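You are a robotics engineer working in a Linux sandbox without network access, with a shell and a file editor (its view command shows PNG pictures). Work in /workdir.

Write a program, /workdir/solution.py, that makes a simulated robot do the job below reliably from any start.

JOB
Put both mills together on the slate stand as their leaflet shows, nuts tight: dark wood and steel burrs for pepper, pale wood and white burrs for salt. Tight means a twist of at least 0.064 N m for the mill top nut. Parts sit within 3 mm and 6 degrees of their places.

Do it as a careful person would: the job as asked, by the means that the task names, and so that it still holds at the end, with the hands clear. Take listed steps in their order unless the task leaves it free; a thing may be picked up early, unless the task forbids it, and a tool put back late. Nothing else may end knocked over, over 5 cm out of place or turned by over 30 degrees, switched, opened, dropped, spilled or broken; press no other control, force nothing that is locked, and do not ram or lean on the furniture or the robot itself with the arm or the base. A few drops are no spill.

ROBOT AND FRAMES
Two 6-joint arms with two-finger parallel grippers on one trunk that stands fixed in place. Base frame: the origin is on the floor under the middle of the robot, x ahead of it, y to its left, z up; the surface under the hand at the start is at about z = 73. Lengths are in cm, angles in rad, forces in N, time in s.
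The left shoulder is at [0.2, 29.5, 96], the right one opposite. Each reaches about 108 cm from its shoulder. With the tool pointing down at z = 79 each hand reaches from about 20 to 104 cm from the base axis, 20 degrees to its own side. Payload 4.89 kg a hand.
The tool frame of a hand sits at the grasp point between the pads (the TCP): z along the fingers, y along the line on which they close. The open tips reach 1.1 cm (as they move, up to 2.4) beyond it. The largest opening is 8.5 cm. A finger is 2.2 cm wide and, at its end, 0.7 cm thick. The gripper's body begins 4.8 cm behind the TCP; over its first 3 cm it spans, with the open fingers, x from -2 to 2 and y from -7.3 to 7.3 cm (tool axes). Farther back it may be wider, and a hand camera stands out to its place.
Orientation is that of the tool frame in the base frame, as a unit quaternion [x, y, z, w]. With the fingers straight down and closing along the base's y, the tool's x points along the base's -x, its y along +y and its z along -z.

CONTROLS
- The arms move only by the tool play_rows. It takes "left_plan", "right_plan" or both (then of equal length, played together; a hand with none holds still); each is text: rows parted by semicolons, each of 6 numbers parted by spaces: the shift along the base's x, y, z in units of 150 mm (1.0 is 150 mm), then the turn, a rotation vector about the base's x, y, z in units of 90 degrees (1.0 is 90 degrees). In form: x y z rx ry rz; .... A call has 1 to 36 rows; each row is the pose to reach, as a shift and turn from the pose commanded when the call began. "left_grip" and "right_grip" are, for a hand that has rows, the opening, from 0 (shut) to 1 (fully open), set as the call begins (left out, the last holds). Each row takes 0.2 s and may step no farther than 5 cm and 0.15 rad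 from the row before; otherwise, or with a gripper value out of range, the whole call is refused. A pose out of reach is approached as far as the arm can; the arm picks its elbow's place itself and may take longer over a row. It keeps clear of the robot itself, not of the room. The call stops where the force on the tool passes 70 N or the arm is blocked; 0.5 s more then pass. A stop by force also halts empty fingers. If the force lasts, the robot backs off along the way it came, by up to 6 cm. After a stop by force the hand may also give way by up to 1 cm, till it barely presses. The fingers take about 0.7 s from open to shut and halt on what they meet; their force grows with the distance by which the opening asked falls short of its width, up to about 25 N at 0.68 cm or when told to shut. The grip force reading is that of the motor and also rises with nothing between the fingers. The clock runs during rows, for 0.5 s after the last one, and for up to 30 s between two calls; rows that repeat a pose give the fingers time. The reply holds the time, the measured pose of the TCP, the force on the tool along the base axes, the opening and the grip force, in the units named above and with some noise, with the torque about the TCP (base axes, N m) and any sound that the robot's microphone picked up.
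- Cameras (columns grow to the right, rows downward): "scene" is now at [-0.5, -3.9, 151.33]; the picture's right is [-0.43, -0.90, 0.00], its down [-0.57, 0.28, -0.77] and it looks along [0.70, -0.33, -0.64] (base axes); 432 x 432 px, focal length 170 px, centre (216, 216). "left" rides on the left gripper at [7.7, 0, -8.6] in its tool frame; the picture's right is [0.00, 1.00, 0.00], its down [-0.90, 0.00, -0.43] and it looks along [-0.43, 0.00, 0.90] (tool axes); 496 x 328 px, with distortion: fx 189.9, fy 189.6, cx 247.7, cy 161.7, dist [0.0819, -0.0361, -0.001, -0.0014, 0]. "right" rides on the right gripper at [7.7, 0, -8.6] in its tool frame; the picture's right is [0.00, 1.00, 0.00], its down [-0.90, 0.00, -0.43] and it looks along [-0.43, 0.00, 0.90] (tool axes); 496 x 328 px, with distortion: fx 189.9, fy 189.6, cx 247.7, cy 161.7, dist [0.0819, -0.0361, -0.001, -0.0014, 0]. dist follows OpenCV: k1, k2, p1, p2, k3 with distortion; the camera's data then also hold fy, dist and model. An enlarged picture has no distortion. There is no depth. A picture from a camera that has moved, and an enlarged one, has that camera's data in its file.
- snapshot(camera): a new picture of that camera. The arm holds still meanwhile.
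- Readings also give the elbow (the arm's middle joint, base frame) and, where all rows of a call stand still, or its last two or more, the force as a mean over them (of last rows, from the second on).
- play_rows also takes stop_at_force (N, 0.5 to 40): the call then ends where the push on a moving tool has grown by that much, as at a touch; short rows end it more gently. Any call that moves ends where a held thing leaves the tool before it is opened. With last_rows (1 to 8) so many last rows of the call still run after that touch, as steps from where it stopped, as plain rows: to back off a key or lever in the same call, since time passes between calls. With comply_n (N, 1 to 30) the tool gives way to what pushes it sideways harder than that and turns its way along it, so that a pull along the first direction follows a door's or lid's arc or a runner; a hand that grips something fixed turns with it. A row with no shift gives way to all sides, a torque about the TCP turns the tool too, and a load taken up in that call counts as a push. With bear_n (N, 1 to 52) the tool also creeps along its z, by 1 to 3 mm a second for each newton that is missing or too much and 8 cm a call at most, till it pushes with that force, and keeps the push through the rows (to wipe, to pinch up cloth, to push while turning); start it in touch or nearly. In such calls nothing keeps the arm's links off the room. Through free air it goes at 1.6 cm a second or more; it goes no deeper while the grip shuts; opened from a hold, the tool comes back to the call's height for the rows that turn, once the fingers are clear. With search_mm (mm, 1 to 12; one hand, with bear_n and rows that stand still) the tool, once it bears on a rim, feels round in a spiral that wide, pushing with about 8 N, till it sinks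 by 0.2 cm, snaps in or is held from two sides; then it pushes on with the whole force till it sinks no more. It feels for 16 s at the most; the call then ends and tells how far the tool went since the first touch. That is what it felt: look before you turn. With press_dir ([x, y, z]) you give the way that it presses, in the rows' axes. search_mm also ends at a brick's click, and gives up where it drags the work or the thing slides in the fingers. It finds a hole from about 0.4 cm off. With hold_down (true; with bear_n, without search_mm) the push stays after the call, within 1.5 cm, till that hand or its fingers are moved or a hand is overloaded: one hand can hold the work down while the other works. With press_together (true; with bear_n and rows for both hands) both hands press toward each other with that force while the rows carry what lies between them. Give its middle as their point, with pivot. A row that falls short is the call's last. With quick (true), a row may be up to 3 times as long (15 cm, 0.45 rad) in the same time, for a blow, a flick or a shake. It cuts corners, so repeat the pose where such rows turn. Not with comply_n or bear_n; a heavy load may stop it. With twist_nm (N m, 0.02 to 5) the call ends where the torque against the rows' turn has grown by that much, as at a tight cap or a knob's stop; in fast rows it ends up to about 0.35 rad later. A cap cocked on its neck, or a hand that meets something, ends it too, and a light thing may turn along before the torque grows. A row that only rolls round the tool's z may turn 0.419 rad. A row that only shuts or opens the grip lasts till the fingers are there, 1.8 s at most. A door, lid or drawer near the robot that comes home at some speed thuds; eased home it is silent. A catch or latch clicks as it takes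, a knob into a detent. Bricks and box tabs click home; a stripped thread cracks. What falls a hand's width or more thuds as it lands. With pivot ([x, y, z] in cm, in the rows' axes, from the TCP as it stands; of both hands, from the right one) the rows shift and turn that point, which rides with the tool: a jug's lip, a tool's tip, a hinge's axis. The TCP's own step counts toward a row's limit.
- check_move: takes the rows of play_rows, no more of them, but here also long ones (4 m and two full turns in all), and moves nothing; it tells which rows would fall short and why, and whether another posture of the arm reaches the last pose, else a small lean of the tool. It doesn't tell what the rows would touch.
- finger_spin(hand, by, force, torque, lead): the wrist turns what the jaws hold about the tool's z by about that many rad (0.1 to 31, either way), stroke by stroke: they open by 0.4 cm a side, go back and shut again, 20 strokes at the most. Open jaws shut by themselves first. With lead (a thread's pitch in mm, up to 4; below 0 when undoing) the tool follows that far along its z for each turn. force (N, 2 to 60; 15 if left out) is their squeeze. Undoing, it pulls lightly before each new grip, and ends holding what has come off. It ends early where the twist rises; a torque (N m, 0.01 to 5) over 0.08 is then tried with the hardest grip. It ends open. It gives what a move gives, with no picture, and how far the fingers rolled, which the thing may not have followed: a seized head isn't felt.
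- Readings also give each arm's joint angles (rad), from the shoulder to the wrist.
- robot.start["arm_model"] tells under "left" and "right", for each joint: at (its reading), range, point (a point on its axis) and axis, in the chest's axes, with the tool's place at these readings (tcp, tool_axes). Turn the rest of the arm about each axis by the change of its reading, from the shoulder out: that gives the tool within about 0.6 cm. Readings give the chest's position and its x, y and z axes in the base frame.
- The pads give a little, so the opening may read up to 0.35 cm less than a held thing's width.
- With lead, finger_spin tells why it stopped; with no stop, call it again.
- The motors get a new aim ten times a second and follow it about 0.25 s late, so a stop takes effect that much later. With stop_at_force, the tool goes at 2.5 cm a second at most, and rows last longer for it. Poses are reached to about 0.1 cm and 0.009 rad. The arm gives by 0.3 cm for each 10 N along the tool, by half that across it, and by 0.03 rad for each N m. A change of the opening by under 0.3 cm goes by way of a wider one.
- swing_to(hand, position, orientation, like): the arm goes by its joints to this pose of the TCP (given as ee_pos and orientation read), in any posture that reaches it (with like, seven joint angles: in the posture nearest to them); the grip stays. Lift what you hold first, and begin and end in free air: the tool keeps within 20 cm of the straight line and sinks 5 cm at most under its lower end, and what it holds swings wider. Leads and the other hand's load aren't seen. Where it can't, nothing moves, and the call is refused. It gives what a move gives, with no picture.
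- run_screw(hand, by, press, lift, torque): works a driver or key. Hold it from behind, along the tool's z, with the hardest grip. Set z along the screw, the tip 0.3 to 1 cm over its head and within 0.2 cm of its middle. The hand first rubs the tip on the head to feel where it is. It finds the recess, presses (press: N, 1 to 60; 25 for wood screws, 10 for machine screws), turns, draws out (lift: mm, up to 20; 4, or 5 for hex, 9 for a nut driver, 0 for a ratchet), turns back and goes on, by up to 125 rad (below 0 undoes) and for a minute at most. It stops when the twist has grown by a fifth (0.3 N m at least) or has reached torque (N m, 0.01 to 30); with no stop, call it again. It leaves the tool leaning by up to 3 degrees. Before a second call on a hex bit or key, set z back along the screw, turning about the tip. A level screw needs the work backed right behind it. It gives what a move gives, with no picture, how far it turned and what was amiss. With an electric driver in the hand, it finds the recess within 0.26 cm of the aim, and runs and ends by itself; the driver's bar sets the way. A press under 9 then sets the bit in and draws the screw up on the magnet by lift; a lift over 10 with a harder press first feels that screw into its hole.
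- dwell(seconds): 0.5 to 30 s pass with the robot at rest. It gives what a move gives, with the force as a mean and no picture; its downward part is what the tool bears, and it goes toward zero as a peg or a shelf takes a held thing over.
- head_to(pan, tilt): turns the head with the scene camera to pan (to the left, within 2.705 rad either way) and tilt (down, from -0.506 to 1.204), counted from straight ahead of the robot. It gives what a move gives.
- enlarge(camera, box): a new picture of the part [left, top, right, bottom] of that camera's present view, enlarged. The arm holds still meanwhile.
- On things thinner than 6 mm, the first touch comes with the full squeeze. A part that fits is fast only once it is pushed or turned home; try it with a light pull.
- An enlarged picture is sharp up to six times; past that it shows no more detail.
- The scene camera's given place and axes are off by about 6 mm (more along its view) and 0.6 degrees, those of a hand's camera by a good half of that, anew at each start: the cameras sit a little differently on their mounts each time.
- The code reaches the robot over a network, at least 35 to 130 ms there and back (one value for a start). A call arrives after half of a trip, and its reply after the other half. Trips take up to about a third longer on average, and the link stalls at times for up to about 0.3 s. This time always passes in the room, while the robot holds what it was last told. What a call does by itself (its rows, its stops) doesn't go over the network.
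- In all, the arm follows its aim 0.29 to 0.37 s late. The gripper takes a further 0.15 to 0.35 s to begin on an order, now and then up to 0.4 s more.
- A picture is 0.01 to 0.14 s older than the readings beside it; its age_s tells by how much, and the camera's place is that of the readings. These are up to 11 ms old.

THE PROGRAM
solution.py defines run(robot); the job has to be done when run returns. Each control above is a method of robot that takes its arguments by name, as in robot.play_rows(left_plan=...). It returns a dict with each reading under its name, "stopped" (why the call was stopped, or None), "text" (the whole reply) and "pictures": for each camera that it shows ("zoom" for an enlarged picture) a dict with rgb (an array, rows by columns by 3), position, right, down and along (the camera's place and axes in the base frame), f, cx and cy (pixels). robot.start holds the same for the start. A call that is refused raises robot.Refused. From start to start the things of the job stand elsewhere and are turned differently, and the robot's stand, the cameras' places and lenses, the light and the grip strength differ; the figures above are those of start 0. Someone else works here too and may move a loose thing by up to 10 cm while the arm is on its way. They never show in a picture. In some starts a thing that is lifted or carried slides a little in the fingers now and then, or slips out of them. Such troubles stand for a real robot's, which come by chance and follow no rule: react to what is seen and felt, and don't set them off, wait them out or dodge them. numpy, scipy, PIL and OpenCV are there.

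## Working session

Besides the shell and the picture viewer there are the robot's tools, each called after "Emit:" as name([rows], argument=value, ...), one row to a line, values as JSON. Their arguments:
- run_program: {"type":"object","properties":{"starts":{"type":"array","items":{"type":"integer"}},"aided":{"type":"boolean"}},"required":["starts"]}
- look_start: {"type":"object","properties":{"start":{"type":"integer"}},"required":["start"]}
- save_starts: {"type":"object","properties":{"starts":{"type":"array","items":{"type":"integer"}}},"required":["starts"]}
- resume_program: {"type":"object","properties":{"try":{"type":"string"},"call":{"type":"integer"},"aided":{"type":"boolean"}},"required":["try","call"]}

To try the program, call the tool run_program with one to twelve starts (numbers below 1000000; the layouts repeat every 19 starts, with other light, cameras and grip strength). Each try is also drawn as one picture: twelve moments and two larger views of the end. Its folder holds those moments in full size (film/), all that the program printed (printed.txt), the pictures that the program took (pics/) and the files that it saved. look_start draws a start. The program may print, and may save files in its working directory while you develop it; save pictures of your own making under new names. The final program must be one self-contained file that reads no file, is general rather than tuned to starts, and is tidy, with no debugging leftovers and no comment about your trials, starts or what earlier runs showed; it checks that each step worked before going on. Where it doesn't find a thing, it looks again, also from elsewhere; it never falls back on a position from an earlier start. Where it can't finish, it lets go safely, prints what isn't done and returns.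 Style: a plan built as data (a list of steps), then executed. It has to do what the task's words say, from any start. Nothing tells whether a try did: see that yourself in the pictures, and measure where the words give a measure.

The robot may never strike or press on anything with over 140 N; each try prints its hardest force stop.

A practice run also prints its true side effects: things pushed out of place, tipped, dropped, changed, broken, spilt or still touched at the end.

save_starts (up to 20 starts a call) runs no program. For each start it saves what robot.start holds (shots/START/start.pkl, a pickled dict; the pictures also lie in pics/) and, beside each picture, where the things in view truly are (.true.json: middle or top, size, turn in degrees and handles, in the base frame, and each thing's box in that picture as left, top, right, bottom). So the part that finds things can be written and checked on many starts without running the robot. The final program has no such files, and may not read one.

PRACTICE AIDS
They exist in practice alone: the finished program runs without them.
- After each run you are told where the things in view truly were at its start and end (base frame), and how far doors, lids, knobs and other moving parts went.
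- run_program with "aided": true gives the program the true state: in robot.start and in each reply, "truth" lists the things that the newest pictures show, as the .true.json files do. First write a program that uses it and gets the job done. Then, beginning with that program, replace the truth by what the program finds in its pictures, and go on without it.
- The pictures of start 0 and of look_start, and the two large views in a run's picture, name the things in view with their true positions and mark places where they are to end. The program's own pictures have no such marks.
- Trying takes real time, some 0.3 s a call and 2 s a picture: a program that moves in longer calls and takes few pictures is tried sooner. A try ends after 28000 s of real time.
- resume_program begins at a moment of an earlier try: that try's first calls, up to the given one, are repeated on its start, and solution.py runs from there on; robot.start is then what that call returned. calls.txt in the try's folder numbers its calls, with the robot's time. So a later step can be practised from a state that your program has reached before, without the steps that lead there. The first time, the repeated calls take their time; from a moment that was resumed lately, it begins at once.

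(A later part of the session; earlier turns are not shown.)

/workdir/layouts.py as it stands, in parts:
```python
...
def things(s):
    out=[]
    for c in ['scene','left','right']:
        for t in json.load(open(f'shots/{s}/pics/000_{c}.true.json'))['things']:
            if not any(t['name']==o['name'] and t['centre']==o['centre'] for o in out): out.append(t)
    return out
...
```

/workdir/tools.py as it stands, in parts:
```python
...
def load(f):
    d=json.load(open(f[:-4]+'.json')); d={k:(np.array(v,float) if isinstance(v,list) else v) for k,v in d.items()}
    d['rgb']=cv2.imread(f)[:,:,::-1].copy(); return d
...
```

```bash
cd /workdir && cat e5.py e7.py; cat layouts.py | head -40; ls runs; ls runs/010_start0 runs/008_start2; cat runs/008_start2/printed.txt | cut -c1-220 | head -150
```

```text
def run(robot):
    L=Arm(robot,'left'); A=Arm(robot,'right')
    d=np.radians
    PARK=[50,30,102]
    L.go(PARK); A.take(L.r)
    B=np.array([70.8,-25.5])-4.6*np.array([np.cos(d(-96)),np.sin(d(-96))])
    def watch(z,half=4):
        L.zoom([B[0],B[1],z],half)
    def come():
        L.view([B[0],B[1],82],42,d(-80),d(14))
    def leave(): L.go(PARK,L.R)
    def pick(xy,ztip,w,yaw=0,sq=0.7):
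        leave()
        R=rz(yaw)@DOWN
        A.go([A.p[0],A.p[1],102]); A.go([xy[0],xy[1],102],R,grip=min(8.5,w+1.6))
        z=ztip+tipz(w)
        A.go([xy[0],xy[1],z+4],R); A.exact([xy[0],xy[1],z+1],R); A.go([xy[0],xy[1],z],R,step=0.4)
        A.log('at'); A.grip(max(0,w-sq)); A.log('gripped')
        off=np.array([A.p[0]-xy[0],0,0])
        A.go(A.p+[0,0,3],step=1); A.go([A.p[0],A.p[1],102]); A.log('lifted')
        A.zoom(A.p+[0,0,-1.5],2.5)
    def lower(z,R,step=0.15,f=5):
        while A.p[2]>z+0.1:
            A.go([A.p[0],A.p[1],max(z,A.p[2]-35*step)],step=step,hold=1,stop_at_force=f); A.log(' low')
            if A.r['stopped']: print(A.r['text'][:200]); break
    def over(z,yaw=d(-6)):
        R=rz(yaw)@DOWN
        A.go([B[0],B[1],102],R); come(); A.go([B[0],B[1],z+1],R); A.exact([B[0],B[1],z],R); A.log('over'); return R
    def release(w):
        A.grip(w+1.2); A.log('released')
        A.go(A.p+[0,0,3],step=1); A.go([A.p[0],A.p[1],102])
        A.zoom([B[0],B[1],80],5)
        r=robot.snapshot(camera='right')
        print([ (t['name'],t['centre'],t['tilt'],t['yaw']) for t in r['truth'] if np.hypot(*(np.array(t['centre'][:2])-B))<3])
    print('FOOT')
    pick((59.9,-21.9),73.4,5.0)
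    R=over(76.2+0.4+0.4+tipz(5)); watch(77); lower(75.4+0.4+tipz(5)-0.3,R); watch(77); release(5); watch(77)
    print('SHAFT')
    pick((81.7,-22.3),83.6,0.6)
    A.go([A.p[0]-12,A.p[1],102]); come(); L.zoom(A.p+[0,0,-11.5],1)
    R=over(77.4+10+tipz(.6)); watch(78); lower(75+10+tipz(.6),R); watch(78); release(0.6); watch(82,7)
    print('RING')
    pick((66.7,-5.9),73.2,3.6)
    R=over(89.6+tipz(3.6)); watch(89); lower(82.6+tipz(3.6),R,step=0.4); watch(83,7); release(3.6); watch(78)
    print('SPRING')
    pick((77.5,4.4),73.8,1.15,sq=0.4)
    R=over(89.3+0.8+tipz(1.1)); watch(89); lower(83+tipz(1.1),R,step=0.2); watch(83,7); release(1.15); watch(79)
    print('BODY')
    pick((50.7,0.6),78.6,4.8)
    R=over(89.4+5.6+tipz(4.8)); watch(89); lower(80+5.6+tipz(4.8),R,step=0.4); lower(76+5.6+tipz(4.8),R);watch(83,7); release(4.8); watch(82,7)
    print('BEARING')
    pick((78.7,-5.3),73.6,3.2)
    R=over(89.3+0.6+tipz(3.2)); watch(89); lower(83+0.6+tipz(3.2),R);watch(86); release(3.2); watch(86)
    print('HEAD')
    pick((46.4,-9.7),73.9,4.9)
    R=over(89.3+0.9+tipz(4.9)); watch(89); lower(84+0.9+tipz(4.9),R);watch(86); release(4.9); watch(86)
    print('NUT')
    pick((48.9,-15.9),73.35,2.0)
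    R=over(89.3+0.35+tipz(2)); watch(89); lower(87+0.35+tipz(2),R,step=0.08,f=3);watch(88)
    for k in range(4):
        r=A.take(robot.finger_spin(hand='right',by=25,force=25,torque=0.1,lead=1.0)); print(r['text']); watch(88)
        if r['stopped']: break
    release(2); watch(83,7)
def run(robot):
    L=Arm(robot,'left'); A=Arm(robot,'right')
    d=np.radians
    L.go([40,52,108],step=4.5); A.take(L.r)
    T={}
    for p in ([50,-30],[74,-30],[74,-4],[50,-4]):
        A.go([p[0],p[1],109.4],DOWN,hold=3)
        for v in (0,98):
            for u in (22,170,318):
                r=robot.enlarge(camera='right',box=[u,v,u+156,v+103])
                for t in r.get('truth',[]): T[t['name'],tuple(t['centre'])]=t
        r=robot.snapshot(camera='right')
        for t in r.get('truth',[]): T[t['name'],tuple(t['centre'])]=t
    pickle.dump(list(T.values()),open('truth.pkl','wb'))
    st=[t for t in T.values() if 'stand' in t['name']][0]
    c=np.array(st['centre'][:2]+[76.2]); a=d(st['yaw']); e=np.array([np.cos(a),np.sin(a),0])
    for yaw,elev,dist in ((0,65,30),(-70,60,28),(-35,40,36),(0,88,27),(70,60,28),(25,42,36)):
        A.view(c,dist,d(yaw),d(elev),hold=3); A.log()
        for k in (-1,1): A.zoom(c+4.6*k*e,3)
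import json,pickle,sys
def things(s):
    out=[]
    for c in ['scene','left','right']:
        for t in json.load(open(f'shots/{s}/pics/000_{c}.true.json'))['things']:
            if not any(t['name']==o['name'] and t['centre']==o['centre'] for o in out): out.append(t)
    return out
if __name__=='__main__':
    import numpy as np, cv2
    im=np.full((5*400,4*480,3),255,np.uint8)
    for s in range(19):
        T=things(s); st=pickle.load(open(f'shots/{s}/start.pkl','rb'))
        print(s,len(T),st['left_ee_pos'],st['right_ee_pos'],st['head pan, tilt'])
        print('   ','; '.join(f"{t['name']} {t['centre'][0]:.0f},{t['centre'][1]:.0f}"+(f" T{t['tilt']}" if t['tilt'] else '')+(f" y{t['yaw']:.0f}" if 'stand' in t['name'] or 'shaft' in t['name'] else '') for t in sorted(T,key=lambda t:t['name'])))
002_start1
003_start0
004_start0
005_start0
006_start1
006_start2
006_start3
006_start4
007_start2
008_start2
009_start2
010_start0
010_start1
010_start10
010_start11
010_start2
010_start3
010_start4
010_start5
010_start6
010_start7
010_start8
010_start9
011_start2
runs/008_start2:
calls.txt
film
film.png
pics
printed.txt
solution.py

runs/010_start0:
calls.txt
film
film.png
pics
printed.txt
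solution.py
truth.pkl
FOOT
at right [ 59.91 -21.93  75.59] [0. 0. 0.] w 6.59 f [0.5 0.4 0.1] m [ 0.01 -0.01  0.  ] gf 0.1 None t 19.3
gripped right [ 59.91 -21.93  75.6 ] [0. 0. 0.] w 5.01 f [-0.8  0.  -0.2] m [-0.01  0.04 -0.01] gf 32.7 None t 21.6
lifted right [ 59.83 -21.96 101.91] [0. 0. 0.] w 5.01 f [ 0.1  0.2 -0.1] m [-0.01 -0.02 -0.03] gf 32.7 None t 26.1
over right [ 71.28 -20.94  79.13] [ 0.004 -0.002 -0.104] w 5.01 f [ 0.9  0.1 -0.3] m [-0.03  0.02  0.01] gf 33.1 None t 36.5
 low right [ 71.36 -20.95  78.  ] [ 0.004 -0.002 -0.104] w 5.01 f [ 0.2 -0.2 -0.5] m [ 0.01  0.01 -0.03] gf 33.0 stopped in row 10 (right hand): the force on the tool changed by as much as was asked; the commanded pose n
t: 39.2
left_ee_pos: [66.15, 7.9, 92.4]
left_orientation: [0.581, 0.693, -0.273, 0.328]
left_ft_force: [0.2, -0.1, -0.3]
left_moment: [0.0, -0.02, 0.0]
left_width: 8.5
left_grip_force: 0.0
left_joint 
released right [ 71.36 -20.97  78.01] [ 0.002  0.002 -0.104] w 6.19 f [-0.1 -1.2  0.6] m [-0.01  0.   -0.01] gf 0.1 None t 40.8
[('foot ring', [71.3, -21.0, 76.2], 0, 178.0)]
SHAFT
at right [ 81.87 -22.34  85.98] [-0.004 -0.004 -0.004] w 2.2 f [ 0.4 -0.6  0.8] m [-0.02 -0.03  0.  ] gf 0.0 None t 60.2
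gripped right [ 81.87 -22.33  85.98] [-0.002 -0.004 -0.004] w 0.61 f [-0.7  0.2  0.8] m [ 0.06 -0.05  0.01] gf 40.4 None t 61.5
lifted right [ 81.98 -22.26 102.15] [-0.004 -0.004 -0.004] w 0.61 f [ 0.2 -0.1  0.1] m [ 0.    0.02 -0.02] gf 40.3 None t 65.5
over right [ 71.25 -20.94  89.83] [ 0.004 -0.002 -0.104] w 0.61 f [ 0.4 -0.2 -0.1] m [0.01 0.   0.  ] gf 40.2 None t 78.5
 low right [ 71.27 -20.89  87.93] [-0.004  0.    -0.104] w 0.61 f [ 0.8 -0.1  0.4] m [-0.01 -0.1  -0.01] gf 40.0 stopped in row 16 (right hand): the force on the tool changed by as much as was asked; the commanded pose n
t: 82.4
left_ee_pos: [66.22, 7.88, 92.7]
left_orientation: [0.581, 0.693, -0.274, 0.328]
left_ft_force: [-0.2, -0.1, 0.8]
left_moment: [0.04, 0.0, -0.04]
left_width: 8.5
left_grip_force: 0.0
left_join
released right [ 71.27 -20.89  87.93] [-0.002  0.01  -0.102] w 1.8 f [-0.4 -0.4 -0.6] m [ 0.02 -0.01  0.02] gf 0.1 None t 83.9
[('foot ring', [71.2, -20.9, 76.2], 0, 178.0), ('steel burr shaft', [71.2, -20.9, 82.2], 0, -96.0)]
RING
at right [66.77 -5.93 75.44] [0.    0.004 0.   ] w 5.19 f [ 0.9 -0.3  0. ] m [-0.04 -0.03  0.  ] gf 0.0 None t 106.5
gripped right [66.77 -5.93 75.44] [0.    0.004 0.   ] w 3.54 f [ 0.2 -0.6  0. ] m [ 0.    0.02 -0.01] gf 24.9 None t 108.7
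lifted right [ 66.78  -5.99 101.83] [0.    0.004 0.   ] w 3.54 f [-0.2 -0.6 -0.7] m [-0.04  0.   -0.01] gf 24.9 None t 113.3
over right [ 71.29 -20.88  91.88] [ 0.004  0.002 -0.102] w 3.54 f [-0.1  1.2 -0.1] m [ 0.01 -0.04  0.02] gf 25.4 None t 126.6
 low right [ 71.24 -20.9   84.85] [ 0.004  0.002 -0.102] w 3.54 f [ 0.2 -0.4 -1. ] m [-0.01  0.    0.01] gf 25.0 None t 131.3
released right [ 71.23 -20.89  84.85] [-0.006  0.004 -0.102] w 4.81 f [-0.2  0.  -0.7] m [ 0.   -0.06  0.01] gf 0.0 None t 132.9
[('foot ring', [71.2, -20.9, 76.2], 0, 178.0), ('steel burr shaft', [71.2, -20.9, 82.2], 0, -96.0), ('steel burr ring', [71.2, -20.9, 77.1], 0, 48.0)]
SPRING
at right [77.46  4.42 76.22] [-0.002  0.002  0.   ] w 2.8 f [-0.7  1.   0.2] m [0.02 0.   0.07] gf 0.1 None t 150.9
gripped right [77.46  4.42 76.22] [-0.002  0.002  0.   ] w 1.11 f [-0.2 -0.4  0. ] m [ 0.   -0.03 -0.01] gf 19.8 None t 152.5
lifted right [ 77.64   4.39 102.02] [-0.002  0.002  0.   ] w 1.11 f [ 0.7 -0.2  0.1] m [0.03 0.01 0.01] gf 20.5 None t 157.2
over right [ 71.25 -20.93  92.54] [ 0.002  0.    -0.108] w 1.11 f [-0.3 -0.7  0.3] m [ 0.02  0.01 -0.03] gf 20.3 None t 166.6
 low right [ 71.23 -20.8   85.56] [ 0.002  0.    -0.108] w 1.11 f [-0.5  0.6 -0.3] m [-0.02 -0.01  0.01] gf 20.9 None t 174.7
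 low right [ 71.23 -20.81  85.45] [ 0.002  0.    -0.108] w 1.11 f [ 0.4 -0.2 -0.2] m [ 0.02  0.01 -0.02] gf 20.1 None t 175.9
released right [ 71.23 -20.81  85.45] [ 0.002  0.    -0.1  ] w 2.34 f [ 0.2  0.2 -0.9] m [-0.02 -0.01  0.01] gf 0.2 None t 177.4
[('foot ring', [71.2, -20.9, 76.2], 0, 178.0), ('steel burr shaft', [71.2, -20.9, 82.2], 0, -96.0), ('steel burr ring', [71.2, -20.9, 77.1], 0, 48.0), ('burr spring', [71.2, -21.0, 78.8], 0, 108.0)]
BODY
at right [50.66  0.6  80.8 ] [ 0.004  0.    -0.002] w 6.36 f [-0.1 -0.1  0.8] m [-0.03 -0.05  0.  ] gf 0.1 None t 197.9
gripped right [50.67  0.6  80.82] [ 0.006  0.    -0.002] w 4.77 f [ 0.4 -0.8  2.9] m [ 0.01 -0.03  0.03] gf 24.6 None t 200.3
lifted right [ 50.64   0.52 101.94] [ 0.006  0.    -0.002] w 4.77 f [ 0.4  0.  -0.4] m [-0.01  0.02  0.01] gf 24.4 None t 204.7
over right [ 71.27 -20.9   97.17] [ 0.002  0.    -0.106] w 4.77 f [-0.5  0.3 -1. ] m [0.   0.04 0.  ] gf 24.8 None t 215.5
 low right [ 71.21 -20.79  87.59] [ 0.002  0.    -0.106] w 4.77 f [ 0.  -0.1 -0.2] m [-0.03  0.02  0.01] gf 24.6 None t 221.3
 low right [ 71.22 -20.88  84.82] [ 0.004  0.    -0.106] w 4.77 f [ 0.7 -0.3  0.3] m [ 0.04 -0.02  0.02] gf 25.1 stopped in row 23 (right hand): the force on the tool changed by as much as was asked; the commanded pose n
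t: 226.6
left_ee_pos: [66.09, 7.85, 92.42]
left_orientation: [0.582, 0.692, -0.276, 0.326]
left_ft_force: [0.6, 1.4, -0.2]
left_moment: [0.03, 0.02, 0.0]
left_width: 8.5
left_grip_force: 0.0
left_join
released right [ 71.22 -20.88  84.82] [ 0.004  0.    -0.106] w 6.06 f [0.3 0.2 0.7] m [ 0.02 -0.01 -0.01] gf 0.1 None t 228.2
[('foot ring', [71.2, -20.9, 76.2], 0, 178.0), ('steel burr shaft', [71.2, -20.9, 82.2], 0, -96.0), ('steel burr ring', [71.2, -20.9, 77.1], 0, 48.0), ('burr spring', [71.2, -21.0, 78.8], 0, 108.0), ('pepper mill body', 
BEARING
at right [78.71 -5.36 75.95] [-0.002  0.006  0.004] w 4.85 f [-0.3  0.1  0.2] m [-0.01 -0.01 -0.01] gf 0.1 None t 247.1
gripped right [78.72 -5.36 75.96] [-0.002  0.006  0.004] w 3.24 f [-0.3 -0.4  0. ] m [0.02 0.   0.  ] gf 29.0 None t 248.7
lifted right [78.78 -5.49 99.59] [0.    0.004 0.004] w 2.5 f [ 0.3 -0.7 -0.3] m [ 0.    0.02 -0.02] gf 0.1 stopped in row 9 (right hand): the held thing left the tool; the commanded pose is now the measured one t 252.9
over right [ 71.27 -20.9   92.18] [ 0.002 -0.002 -0.104] w 2.5 f [0.1 0.2 0. ] m [ 0.03 -0.04  0.  ] gf 0.1 None t 263.0
 low right [ 71.19 -20.71  87.  ] [ 0.002 -0.002 -0.104] w 2.5 f [ 0.7 -0.3  1.5] m [-0.07 -0.02  0.01] gf 0.0 None t 271.1
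 low right [ 71.2  -20.71  87.  ] [ 0.002 -0.002 -0.104] w 2.51 f [0.6 1.  0.9] m [-0.04  0.01 -0.01] gf 0.1 stopped in row 4 (right hand): the force on the tool changed by as much as was asked; the commanded pose now li
t: 272.5
left_ee_pos: [66.26, 7.8, 92.63]
left_orientation: [0.582, 0.692, -0.276, 0.326]
left_ft_force: [0.2, 0.3, -0.4]
left_moment: [-0.01, 0.01, 0.02]
left_width: 8.5
left_grip_force: 0.0
left_joi
released right [ 71.15 -20.8   86.99] [ 0.002 -0.002 -0.104] w 4.41 f [ 0.1 -0.3  0.3] m [-0.02 -0.01 -0.01] gf 0.1 None t 274.4
[('foot ring', [71.2, -20.9, 76.2], 0, 178.0), ('steel burr shaft', [71.2, -20.9, 82.2], 0, -96.0), ('steel burr ring', [71.2, -20.9, 77.1], 0, 48.0), ('burr spring', [71.2, -21.0, 78.8], 0, 108.0), ('pepper mill body', 
HEAD
at right [46.34 -9.64 76.02] [-0.002  0.002  0.002] w 6.48 f [-0.6  0.5 -0.5] m [-0.03 -0.02  0.01] gf 0.1 None t 295.1
gripped right [46.34 -9.64 76.03] [ 0.     0.002 -0.008] w 4.78 f [1.  0.9 0.1] m [ 0.01  0.   -0.03] gf 24.3 None t 296.6
lifted right [ 46.37  -9.68 101.85] [ 0.002 -0.002 -0.006] w 4.71 f [ 0.6 -0.3 -0.5] m [ 0.02  0.01 -0.01] gf 20.9 None t 301.2
over right [ 71.28 -20.97  92.36] [-0.008   0.002  -0.1101] w 4.71 f [-0.1  0.2 -0.1] m [ 0.01 -0.03 -0.03] gf 21.4 None t 310.8
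 low right [ 71.38 -20.92  87.68] [-0.008   0.002  -0.1101] w 4.71 f [ 0.4 -0.3  0.7] m [0.04 0.03 0.  ] gf 21.1 stopped in row 35 (right hand): the force on the tool changed by as much as was asked; the commanded pose n
t: 318.5
left_ee_pos: [66.35, 7.74, 92.65]
left_orientation: [0.582, 0.692, -0.276, 0.326]
left_ft_force: [-1.1, 1.4, -0.4]
left_moment: [0.0, 0.0, -0.02]
left_width: 8.5
left_grip_force: 0.0
left_joi
released right [ 71.38 -20.92  87.69] [-0.008   0.002  -0.1101] w 6.05 f [-0.6  0.5 -0.5] m [ 0.   -0.02  0.05] gf 0.0 None t 320.0
[('foot ring', [71.2, -20.9, 76.2], 0, 178.0), ('steel burr shaft', [71.3, -20.9, 82.2], 0, -96.0), ('steel burr ring', [71.2, -20.9, 77.1], 0, 48.0), ('burr spring', [71.2, -21.0, 78.8], 0, 108.0), ('pepper mill body', 
NUT
at right [ 48.85 -15.9   75.77] [ 0.002 -0.002 -0.006] w 3.58 f [0.  0.5 0.1] m [ 0.   -0.03  0.01] gf 0.1 None t 342.9
gripped right [ 48.85 -15.9   75.77] [ 0.002 -0.002 -0.006] w 1.96 f [0.5 0.1 0.4] m [0.   0.01 0.02] gf 25.0 None t 344.9
lifted right [ 48.78 -15.91 102.03] [ 0.002 -0.002 -0.006] w 1.96 f [ 0.8 -0.7 -0.8] m [-0.02  0.01  0.01] gf 25.0 None t 349.4
over right [ 71.25 -20.92  92.16] [-0.004  0.002 -0.108] w 1.96 f [ 0.6  0.7 -0.5] m [ 0.   -0.02  0.01] gf 25.0 None t 360.1
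 low right [ 71.2  -20.84  91.4 ] [-0.004  0.    -0.108] w 1.96 f [-0.6  0.4  0.3] m [ 0.   -0.02 -0.04] gf 25.1 stopped in row 13 (right hand): the force on the tool changed by as much as was asked; the commanded pose n
t: 363.5
left_ee_pos: [66.19, 7.77, 92.92]
left_orientation: [0.582, 0.692, -0.276, 0.326]
left_ft_force: [-0.5, 0.0, -0.1]
left_moment: [0.0, 0.03, 0.02]
left_width: 8.5
left_grip_force: 0.1
left_joi
t: 431.6
left_ee_pos: [66.19, 7.77, 92.92]
left_orientation: [0.582, 0.692, -0.276, 0.326]
left_ft_force: [0.5, 0.2, -0.6]
left_mean force: [-0.03, -0.11, -0.07]
left_moment: [-0.01, 0.01, 0.02]
left_width: 8.5
left_grip_force: 0.0
left_joint angles: [0.042, 0.494, 0.0, 1.861, 2.606, 0.714, -1.241]
left_elbow: [26.24, 40.4, 133.32]
right_ee_pos: [71.32, -20.93, 91.24]
right_orientation: [0.956, 0.294, -0.002, -0.002]
right_ft_force: [-0.7, 0.4, 0.9]
right_mean force: [0.06, 0.05, 0.12]
right_moment: [0.01, -0.02, -0.03]
right_width: 3.03
right_grip_force: 0.0
right_joint angles: [0.115, 0.545, 0.0, 1.47, 2.011, 1.567, 2.658]
right_elbow: [28.0, -38.85, 132.29]
chest position: [0.02, 0.0, 95.98]
chest axes: [[1.0, 0.0, 0.0], [0.0, 1.0, 0.0], [0.0, 0.0, 1.0]]
head pan, tilt: [-0.326, 0.887]
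fingers rolled: 18.151
strokes: 7
t: 495.6
left_ee_pos: [66.19, 7.77, 92.92]
left_orientation: [0.582, 0.692, -0.276, 0.326]
left_ft_force: [-0.1, 0.4, 0.2]
left_mean force: [-0.05, 0.1, -0.06]
left_moment: [-0.05, -0.01, 0.01]
left_width: 8.5
left_grip_force: 0.1
left_joint angles: [0.042, 0.494, 0.0, 1.861, 2.606, 0.714, -1.241]
left_elbow: [26.24, 40.4, 133.32]
right_ee_pos: [71.3, -20.95, 91.09]
right_orientation: [0.956, 0.293, -0.001, -0.005]
right_ft_force: [0.2, 0.4, -0.5]
```

View /workdir/start0/pics/000_scene.png

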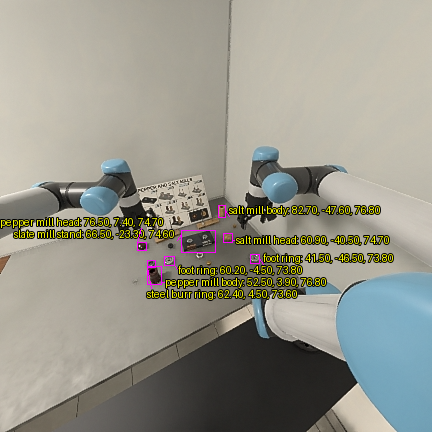

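```bash
cd /workdir && python - <<'E'
from layouts import things
import pickle,glob
ab={'steel burr shaft':'sS','ceramic burr shaft':'wS','steel burr ring':'sR','ceramic burr ring':'wR','foot ring':'F','burr spring':'sp','pepper mill body':'dB','salt mill body':'pB','top bearing':'be','pepper mill head':'dH','salt mill head':'pH','mill top nut':'N','slate mill stand':'STAND'}
for s in range(19):
    T=things(s); st=pickle.load(open(f'shots/{s}/start.pkl','rb'))
    print(s,len(T),'L',[round(v) for v in st['left_ee_pos']],'R',[round(v) for v in st['right_ee_pos']],'; '.join(f"{ab.get(t['name'],t['name'])} {t['centre'][0]:.0f},{t['centre'][1]:.0f}"+(f" y{t['yaw']:.0f}" if 'stand' in t['name'] else '') for t in sorted(T,key=lambda t:t['name']) if t['name'] in ('slate mill stand','steel burr shaft','ceramic burr shaft') or t['centre'][1]<-55 or t['centre'][0]>85 or t['centre'][0]<36))
print(st['arm_model']['right'])
E
sed -n 150,220p runs/008_start2/printed.txt | cut -c1-260 | grep -v "^left\|^chest\|^head"; ls runs/008_start2/film | head -3; head -20 runs/008_start2/calls.txt | cut -c1-200
```

```text
0 16 L [59, 3, 100] R [40, -40, 103] sp 52,-56; wS 78,-32; STAND 66,-23 y-96; sS 78,-12
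1 16 L [65, 3, 100] R [49, -42, 102] wS 77,-29; STAND 66,-23 y-93; sS 75,-19
2 16 L [66, 2, 98] R [43, -42, 106] wS 82,-34; pH 87,-59; STAND 71,-26 y-96; sS 82,-22
3 16 L [56, -3, 103] R [57, -50, 98] wR 45,-58; wS 79,-38; N 57,-68; pB 67,-59; pH 76,-59; STAND 68,-32 y-86
4 16 L [56, -1, 98] R [39, -40, 100] wS 86,-28; pH 98,-48; STAND 73,-24 y-92; sS 87,-17; be 75,-59
5 16 L [56, 2, 107] R [40, -39, 101] wS 71,-28; pH 32,-26; STAND 57,-21 y-91; sS 71,-18
6 16 L [56, 3, 107] R [43, -36, 101] sp 74,-59; wS 78,-29; STAND 66,-23 y-100; sS 78,-16
7 16 L [56, 0, 106] R [38, -41, 108] wR 41,-60; wS 73,-38; pB 66,-57; STAND 56,-26 y-90; sS 65,-27
8 16 L [56, 8, 106] R [52, -49, 102] wS 77,-34; STAND 64,-28 y-90; sS 76,-23
9 16 L [56, -4, 103] R [40, -48, 101] wS 76,-45; pB 55,-67; pH 83,-66; STAND 53,-31 y3; sS 75,-33; be 69,-60
10 16 L [65, 4, 100] R [55, -53, 104] wS 71,-35; pB 69,-57; pH 36,-28; STAND 61,-29 y-83; sR 36,-20; sS 71,-24
11 16 L [61, 3, 100] R [44, -47, 104] sp 48,-56; wS 72,-34; pB 68,-59; STAND 47,-25 y4; sS 72,-22
12 16 L [65, 3, 99] R [35, -43, 105] wS 71,-29; STAND 62,-28 y-88; sS 72,-17; be 30,-14
13 16 L [65, 1, 97] R [43, -53, 106] wS 72,-38; F 52,-56; pH 82,-62; STAND 63,-32 y-92; sR 35,-32; sS 73,-28
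14 16 L [56, 6, 105] R [48, -40, 108] wS 77,-29; STAND 66,-19 y-82
15 16 L [47, -6, 101] R [32, -46, 106] sp 60,-64; wS 73,-32; STAND 62,-31 y-95; sS 74,-21
16 16 L [56, -2, 107] R [46, -55, 103] sp 67,-58; wS 72,-41; N 34,-21; dH 34,-11; pH 36,-58; STAND 62,-36 y-94; sS 71,-26; be 63,-56
17 16 L [61, 18, 102] R [43, -35, 100] wS 77,-33; STAND 65,-20 y-96; sS 76,-15
18 16 L [47, -9, 99] R [48, -60, 102] wS 72,-44; F 41,-66; STAND 63,-36 y-93; sS 72,-32
{'at': [-0.70633, -0.07784, 0.0, 1.96768, 1.89037, 1.57045, -0.70651], 'range': [[-2.96706, 2.96706], [-1.65806, 1.95477], [0.0, 0.0], [0.03491, 2.86234], [-1.15192, 4.76475], [-2.96706, 2.96706], [-3.05433, 3.05433]], 'point': [[6.0, -42.0, 0.0], [14.96, -31.5, 0.0], [14.96, -31.5, 0.0], [3.94, -39.32, 42.37], [32.26, -63.48, 30.08], [40.5, -53.82, 30.08], [48.11, -60.31, 20.08]], 'axis': [[0.0, 0.0, 1.0], [0.6491, 0.7607, 0.0], [0.0, 0.0, 0.0], [0.6491, 0.7607, 0.0], [-0.6491, -0.7607, 0.0], [-0.7607, 0.6491, -0.0006], [0.0007, -0.0001, -1.0]], 'slides': [False, False, False, False, False, False, False], 'tcp': [48.12, -60.32, 5.88], 'tool_axes': [[-1.0, -0.0002, -0.0007], [-0.0002, 1.0, -0.0001], [0.0007, -0.0001, -1.0]]}
right_ft_force: [0.2, 0.4, -0.5]
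right_mean force: [-0.17, 0.06, 0.0]
right_moment: [0.0, -0.02, 0.02]
right_width: 2.92
right_grip_force: 0.1
right_joint angles: [0.112, 0.545, 0.0, 1.477, 2.018, 1.56, 2.656]
right_elbow: [27.85, -39.02, 132.46]
fingers rolled: 15.708
strokes: 6
t: 532.3
right_ee_pos: [71.36, -21.02, 91.1]
right_orientation: [-0.227, 0.974, 0.006, -0.003]
right_ft_force: [-0.4, 0.2, 0.5]
right_mean force: [0.08, 0.12, -0.12]
right_moment: [0.0, -0.01, -0.02]
right_width: 2.98
right_grip_force: 0.0
right_joint angles: [0.11, 0.548, 0.0, 1.47, 2.009, 1.56, -0.347]
right_elbow: [27.97, -39.08, 132.37]
fingers rolled: 4.067
strokes: 4
stopped: the twist at the wrist rose to the torque asked for
released right [ 71.36 -21.02  91.1 ] [0.0121 0.0061 0.4579] w 3.21 f [ 1.1 -0.9 -0.1] m [ 0.02 -0.03  0.01] gf 0.1 None t 534.1
[('foot ring', [71.2, -20.9, 76.2], 0, 178.0), ('steel burr shaft', [71.3, -20.9, 82.2], 0, -104.0), ('steel burr ring', [71.3, -20.9, 77.1], 0, 48.0), ('burr spring', [71.2, -21.0, 78.8], 0, 101.0), ('pepper mill body', [71.3, -20.9, 80.8], 0, 34.0), ('pepper
00_0s.png
01_23s.png
02_45s.png
1 3.4 s play_rows
2 4.7 s play_rows
3 6.3 s play_rows
4 9.3 s play_rows
5 12.1 s play_rows
6 13.4 s play_rows
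7 14.8 s play_rows
8 16.2 s play_rows
9 17.6 s play_rows
10 19.3 s play_rows
11 21.6 s play_rows
12 23.3 s play_rows
13 26.1 s play_rows
14 26.2 s enlarge
15 28.2 s play_rows
16 32.4 s play_rows
17 35.1 s play_rows
18 36.5 s play_rows
19 36.6 s enlarge
20 39.2 s play_rows
```

```bash
cd /workdir && python - <<'E'
import pickle,numpy as np
from scipy.spatial.transform import Rotation as R
np.set_printoptions(precision=3,suppress=True,linewidth=170)
for s in (0,1,2,7,11,18):
    st=pickle.load(open(f'shots/{s}/start.pkl','rb')); c=st['pictures']['right']
    F=R.from_quat(st['right_orientation']).as_matrix()
    print(s,c['f'],c['cx'],c['cy'],c['rgb'].shape,F.T@(np.array(c['position'])-st['right_ee_pos']),F.T@c['along'],F.T@c['right'],st['chest position'],st['arm_model']['right']['point'][0])
print(st.keys())
E
cat runs/010_start0/pics/*zoom.json | head -c 900; sed -n 1,40p mont.py
```

```text
0 189.9 247.7 161.7 (328, 496, 3) [ 7.65  0.01 -8.62] [-0.428  0.001  0.904] [ 0.001  1.    -0.001] [0.02, 0.01, 96.01] [6.0, -42.0, 0.0]
1 189.9 247.7 161.7 (328, 496, 3) [ 7.69 -0.02 -8.66] [-0.431 -0.     0.902] [0.001 1.    0.001] [0.02, -0.0, 95.99] [6.0, -42.0, 0.0]
2 189.9 247.7 161.7 (328, 496, 3) [ 7.68 -0.03 -8.62] [-0.431 -0.     0.902] [0.001 1.    0.001] [0.02, 0.0, 95.98] [6.0, -42.0, 0.0]
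7 189.9 247.7 161.7 (328, 496, 3) [ 7.72  0.01 -8.64] [-0.431  0.     0.902] [0.001 1.    0.   ] [-0.01, -0.0, 96.01] [6.0, -42.0, 0.0]
11 189.9 247.7 161.7 (328, 496, 3) [ 7.73 -0.01 -8.65] [-0.43   0.     0.903] [-0.001  1.    -0.001] [-0.0, 0.02, 96.0] [6.0, -42.0, 0.0]
18 189.9 247.7 161.7 (328, 496, 3) [ 7.67 -0.02 -8.64] [-0.431  0.001  0.902] [ 0.002  1.    -0.   ] [-0.0, 0.0, 96.0] [6.0, -42.0, 0.0]
dict_keys(['stopped', 'text', 't', 'left_ee_pos', 'left_orientation', 'left_ft_force', 'left_moment', 'left_width', 'left_grip_force', 'left_joint angles', 'left_elbow', 'right_ee_pos', 'right_orientation', 'right_ft_force', 'right_moment', 'right_width', 'right_grip_force', 'right_joint angles', 'right_elbow', 'chest position', 'chest axes', 'head pan, tilt', 'pictures', 'arm_model'])
{"position": [42.35, -30.09, 117.96], "right": [-0.0009, 1.0, 0.0006], "down": [0.9036, 0.0006, 0.4284], "along": [0.4284, 0.001, -0.9036], "f": 602.2, "cx": 702.8, "cy": 501.4, "age_s": 0.051}{"position": [42.35, -30.09, 117.96], "right": [-0.0009, 1.0, 0.0006], "down": [0.9036, 0.0005, 0.4284], "along": [0.4284, 0.001, -0.9036], "f": 615.2, "cx": 246.4, "cy": 507.3, "age_s": 0.054}{"position": [42.35, -30.09, 117.96], "right": [-0.0008, 1.0, 0.0006], "down": [0.9036, 0.0005, 0.4284], "along": [0.4284, 0.0009, -0.9036], "f": 594.2, "cx": -209.1, "cy": 500.0, "age_s": 0.034}{"position": [42.35, -30.09, 117.96], "right": [-0.0008, 1.0, 0.0006], "down": [0.9036, 0.0005, 0.4285], "along": [0.4285, 0.0009, -0.9036], "f": 607.2, "cx": 700.9, "cy": 200.0, "age_s": 0.047}{"position": [42.35, -30.09, 117.96], "right": [-0.0008, 1.0, 0.0006], "down": [0.9036, 0.0005, 0.4285], "along": [0.4285, 0.import sys,cv2,numpy as np,glob
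def mont(files,out,cols=3,scale=1.0,label=True):
    ims=[]
    for f in files:
        im=cv2.imread(f) if isinstance(f,str) else f.copy()
        if scale!=1: im=cv2.resize(im,None,fx=scale,fy=scale,interpolation=cv2.INTER_CUBIC if scale>1 else cv2.INTER_AREA)
        if label and isinstance(f,str): cv2.putText(im,f.split('/')[-1][:-4],(3,13),0,0.45,(0,255,255),1)
        ims.append(im)
    h=max(i.shape[0] for i in ims); w=max(i.shape[1] for i in ims)
    rows=(len(ims)+cols-1)//cols
    o=np.zeros((rows*h,cols*w,3),np.uint8)
    for k,i in enumerate(ims): o[k//cols*h:k//cols*h+i.shape[0],k%cols*w:k%cols*w+i.shape[1]]=i
    cv2.imwrite(out,o)
if __name__=='__main__':
    mont(sys.argv[4:],sys.argv[1],int(sys.argv[2]),float(sys.argv[3]))
```

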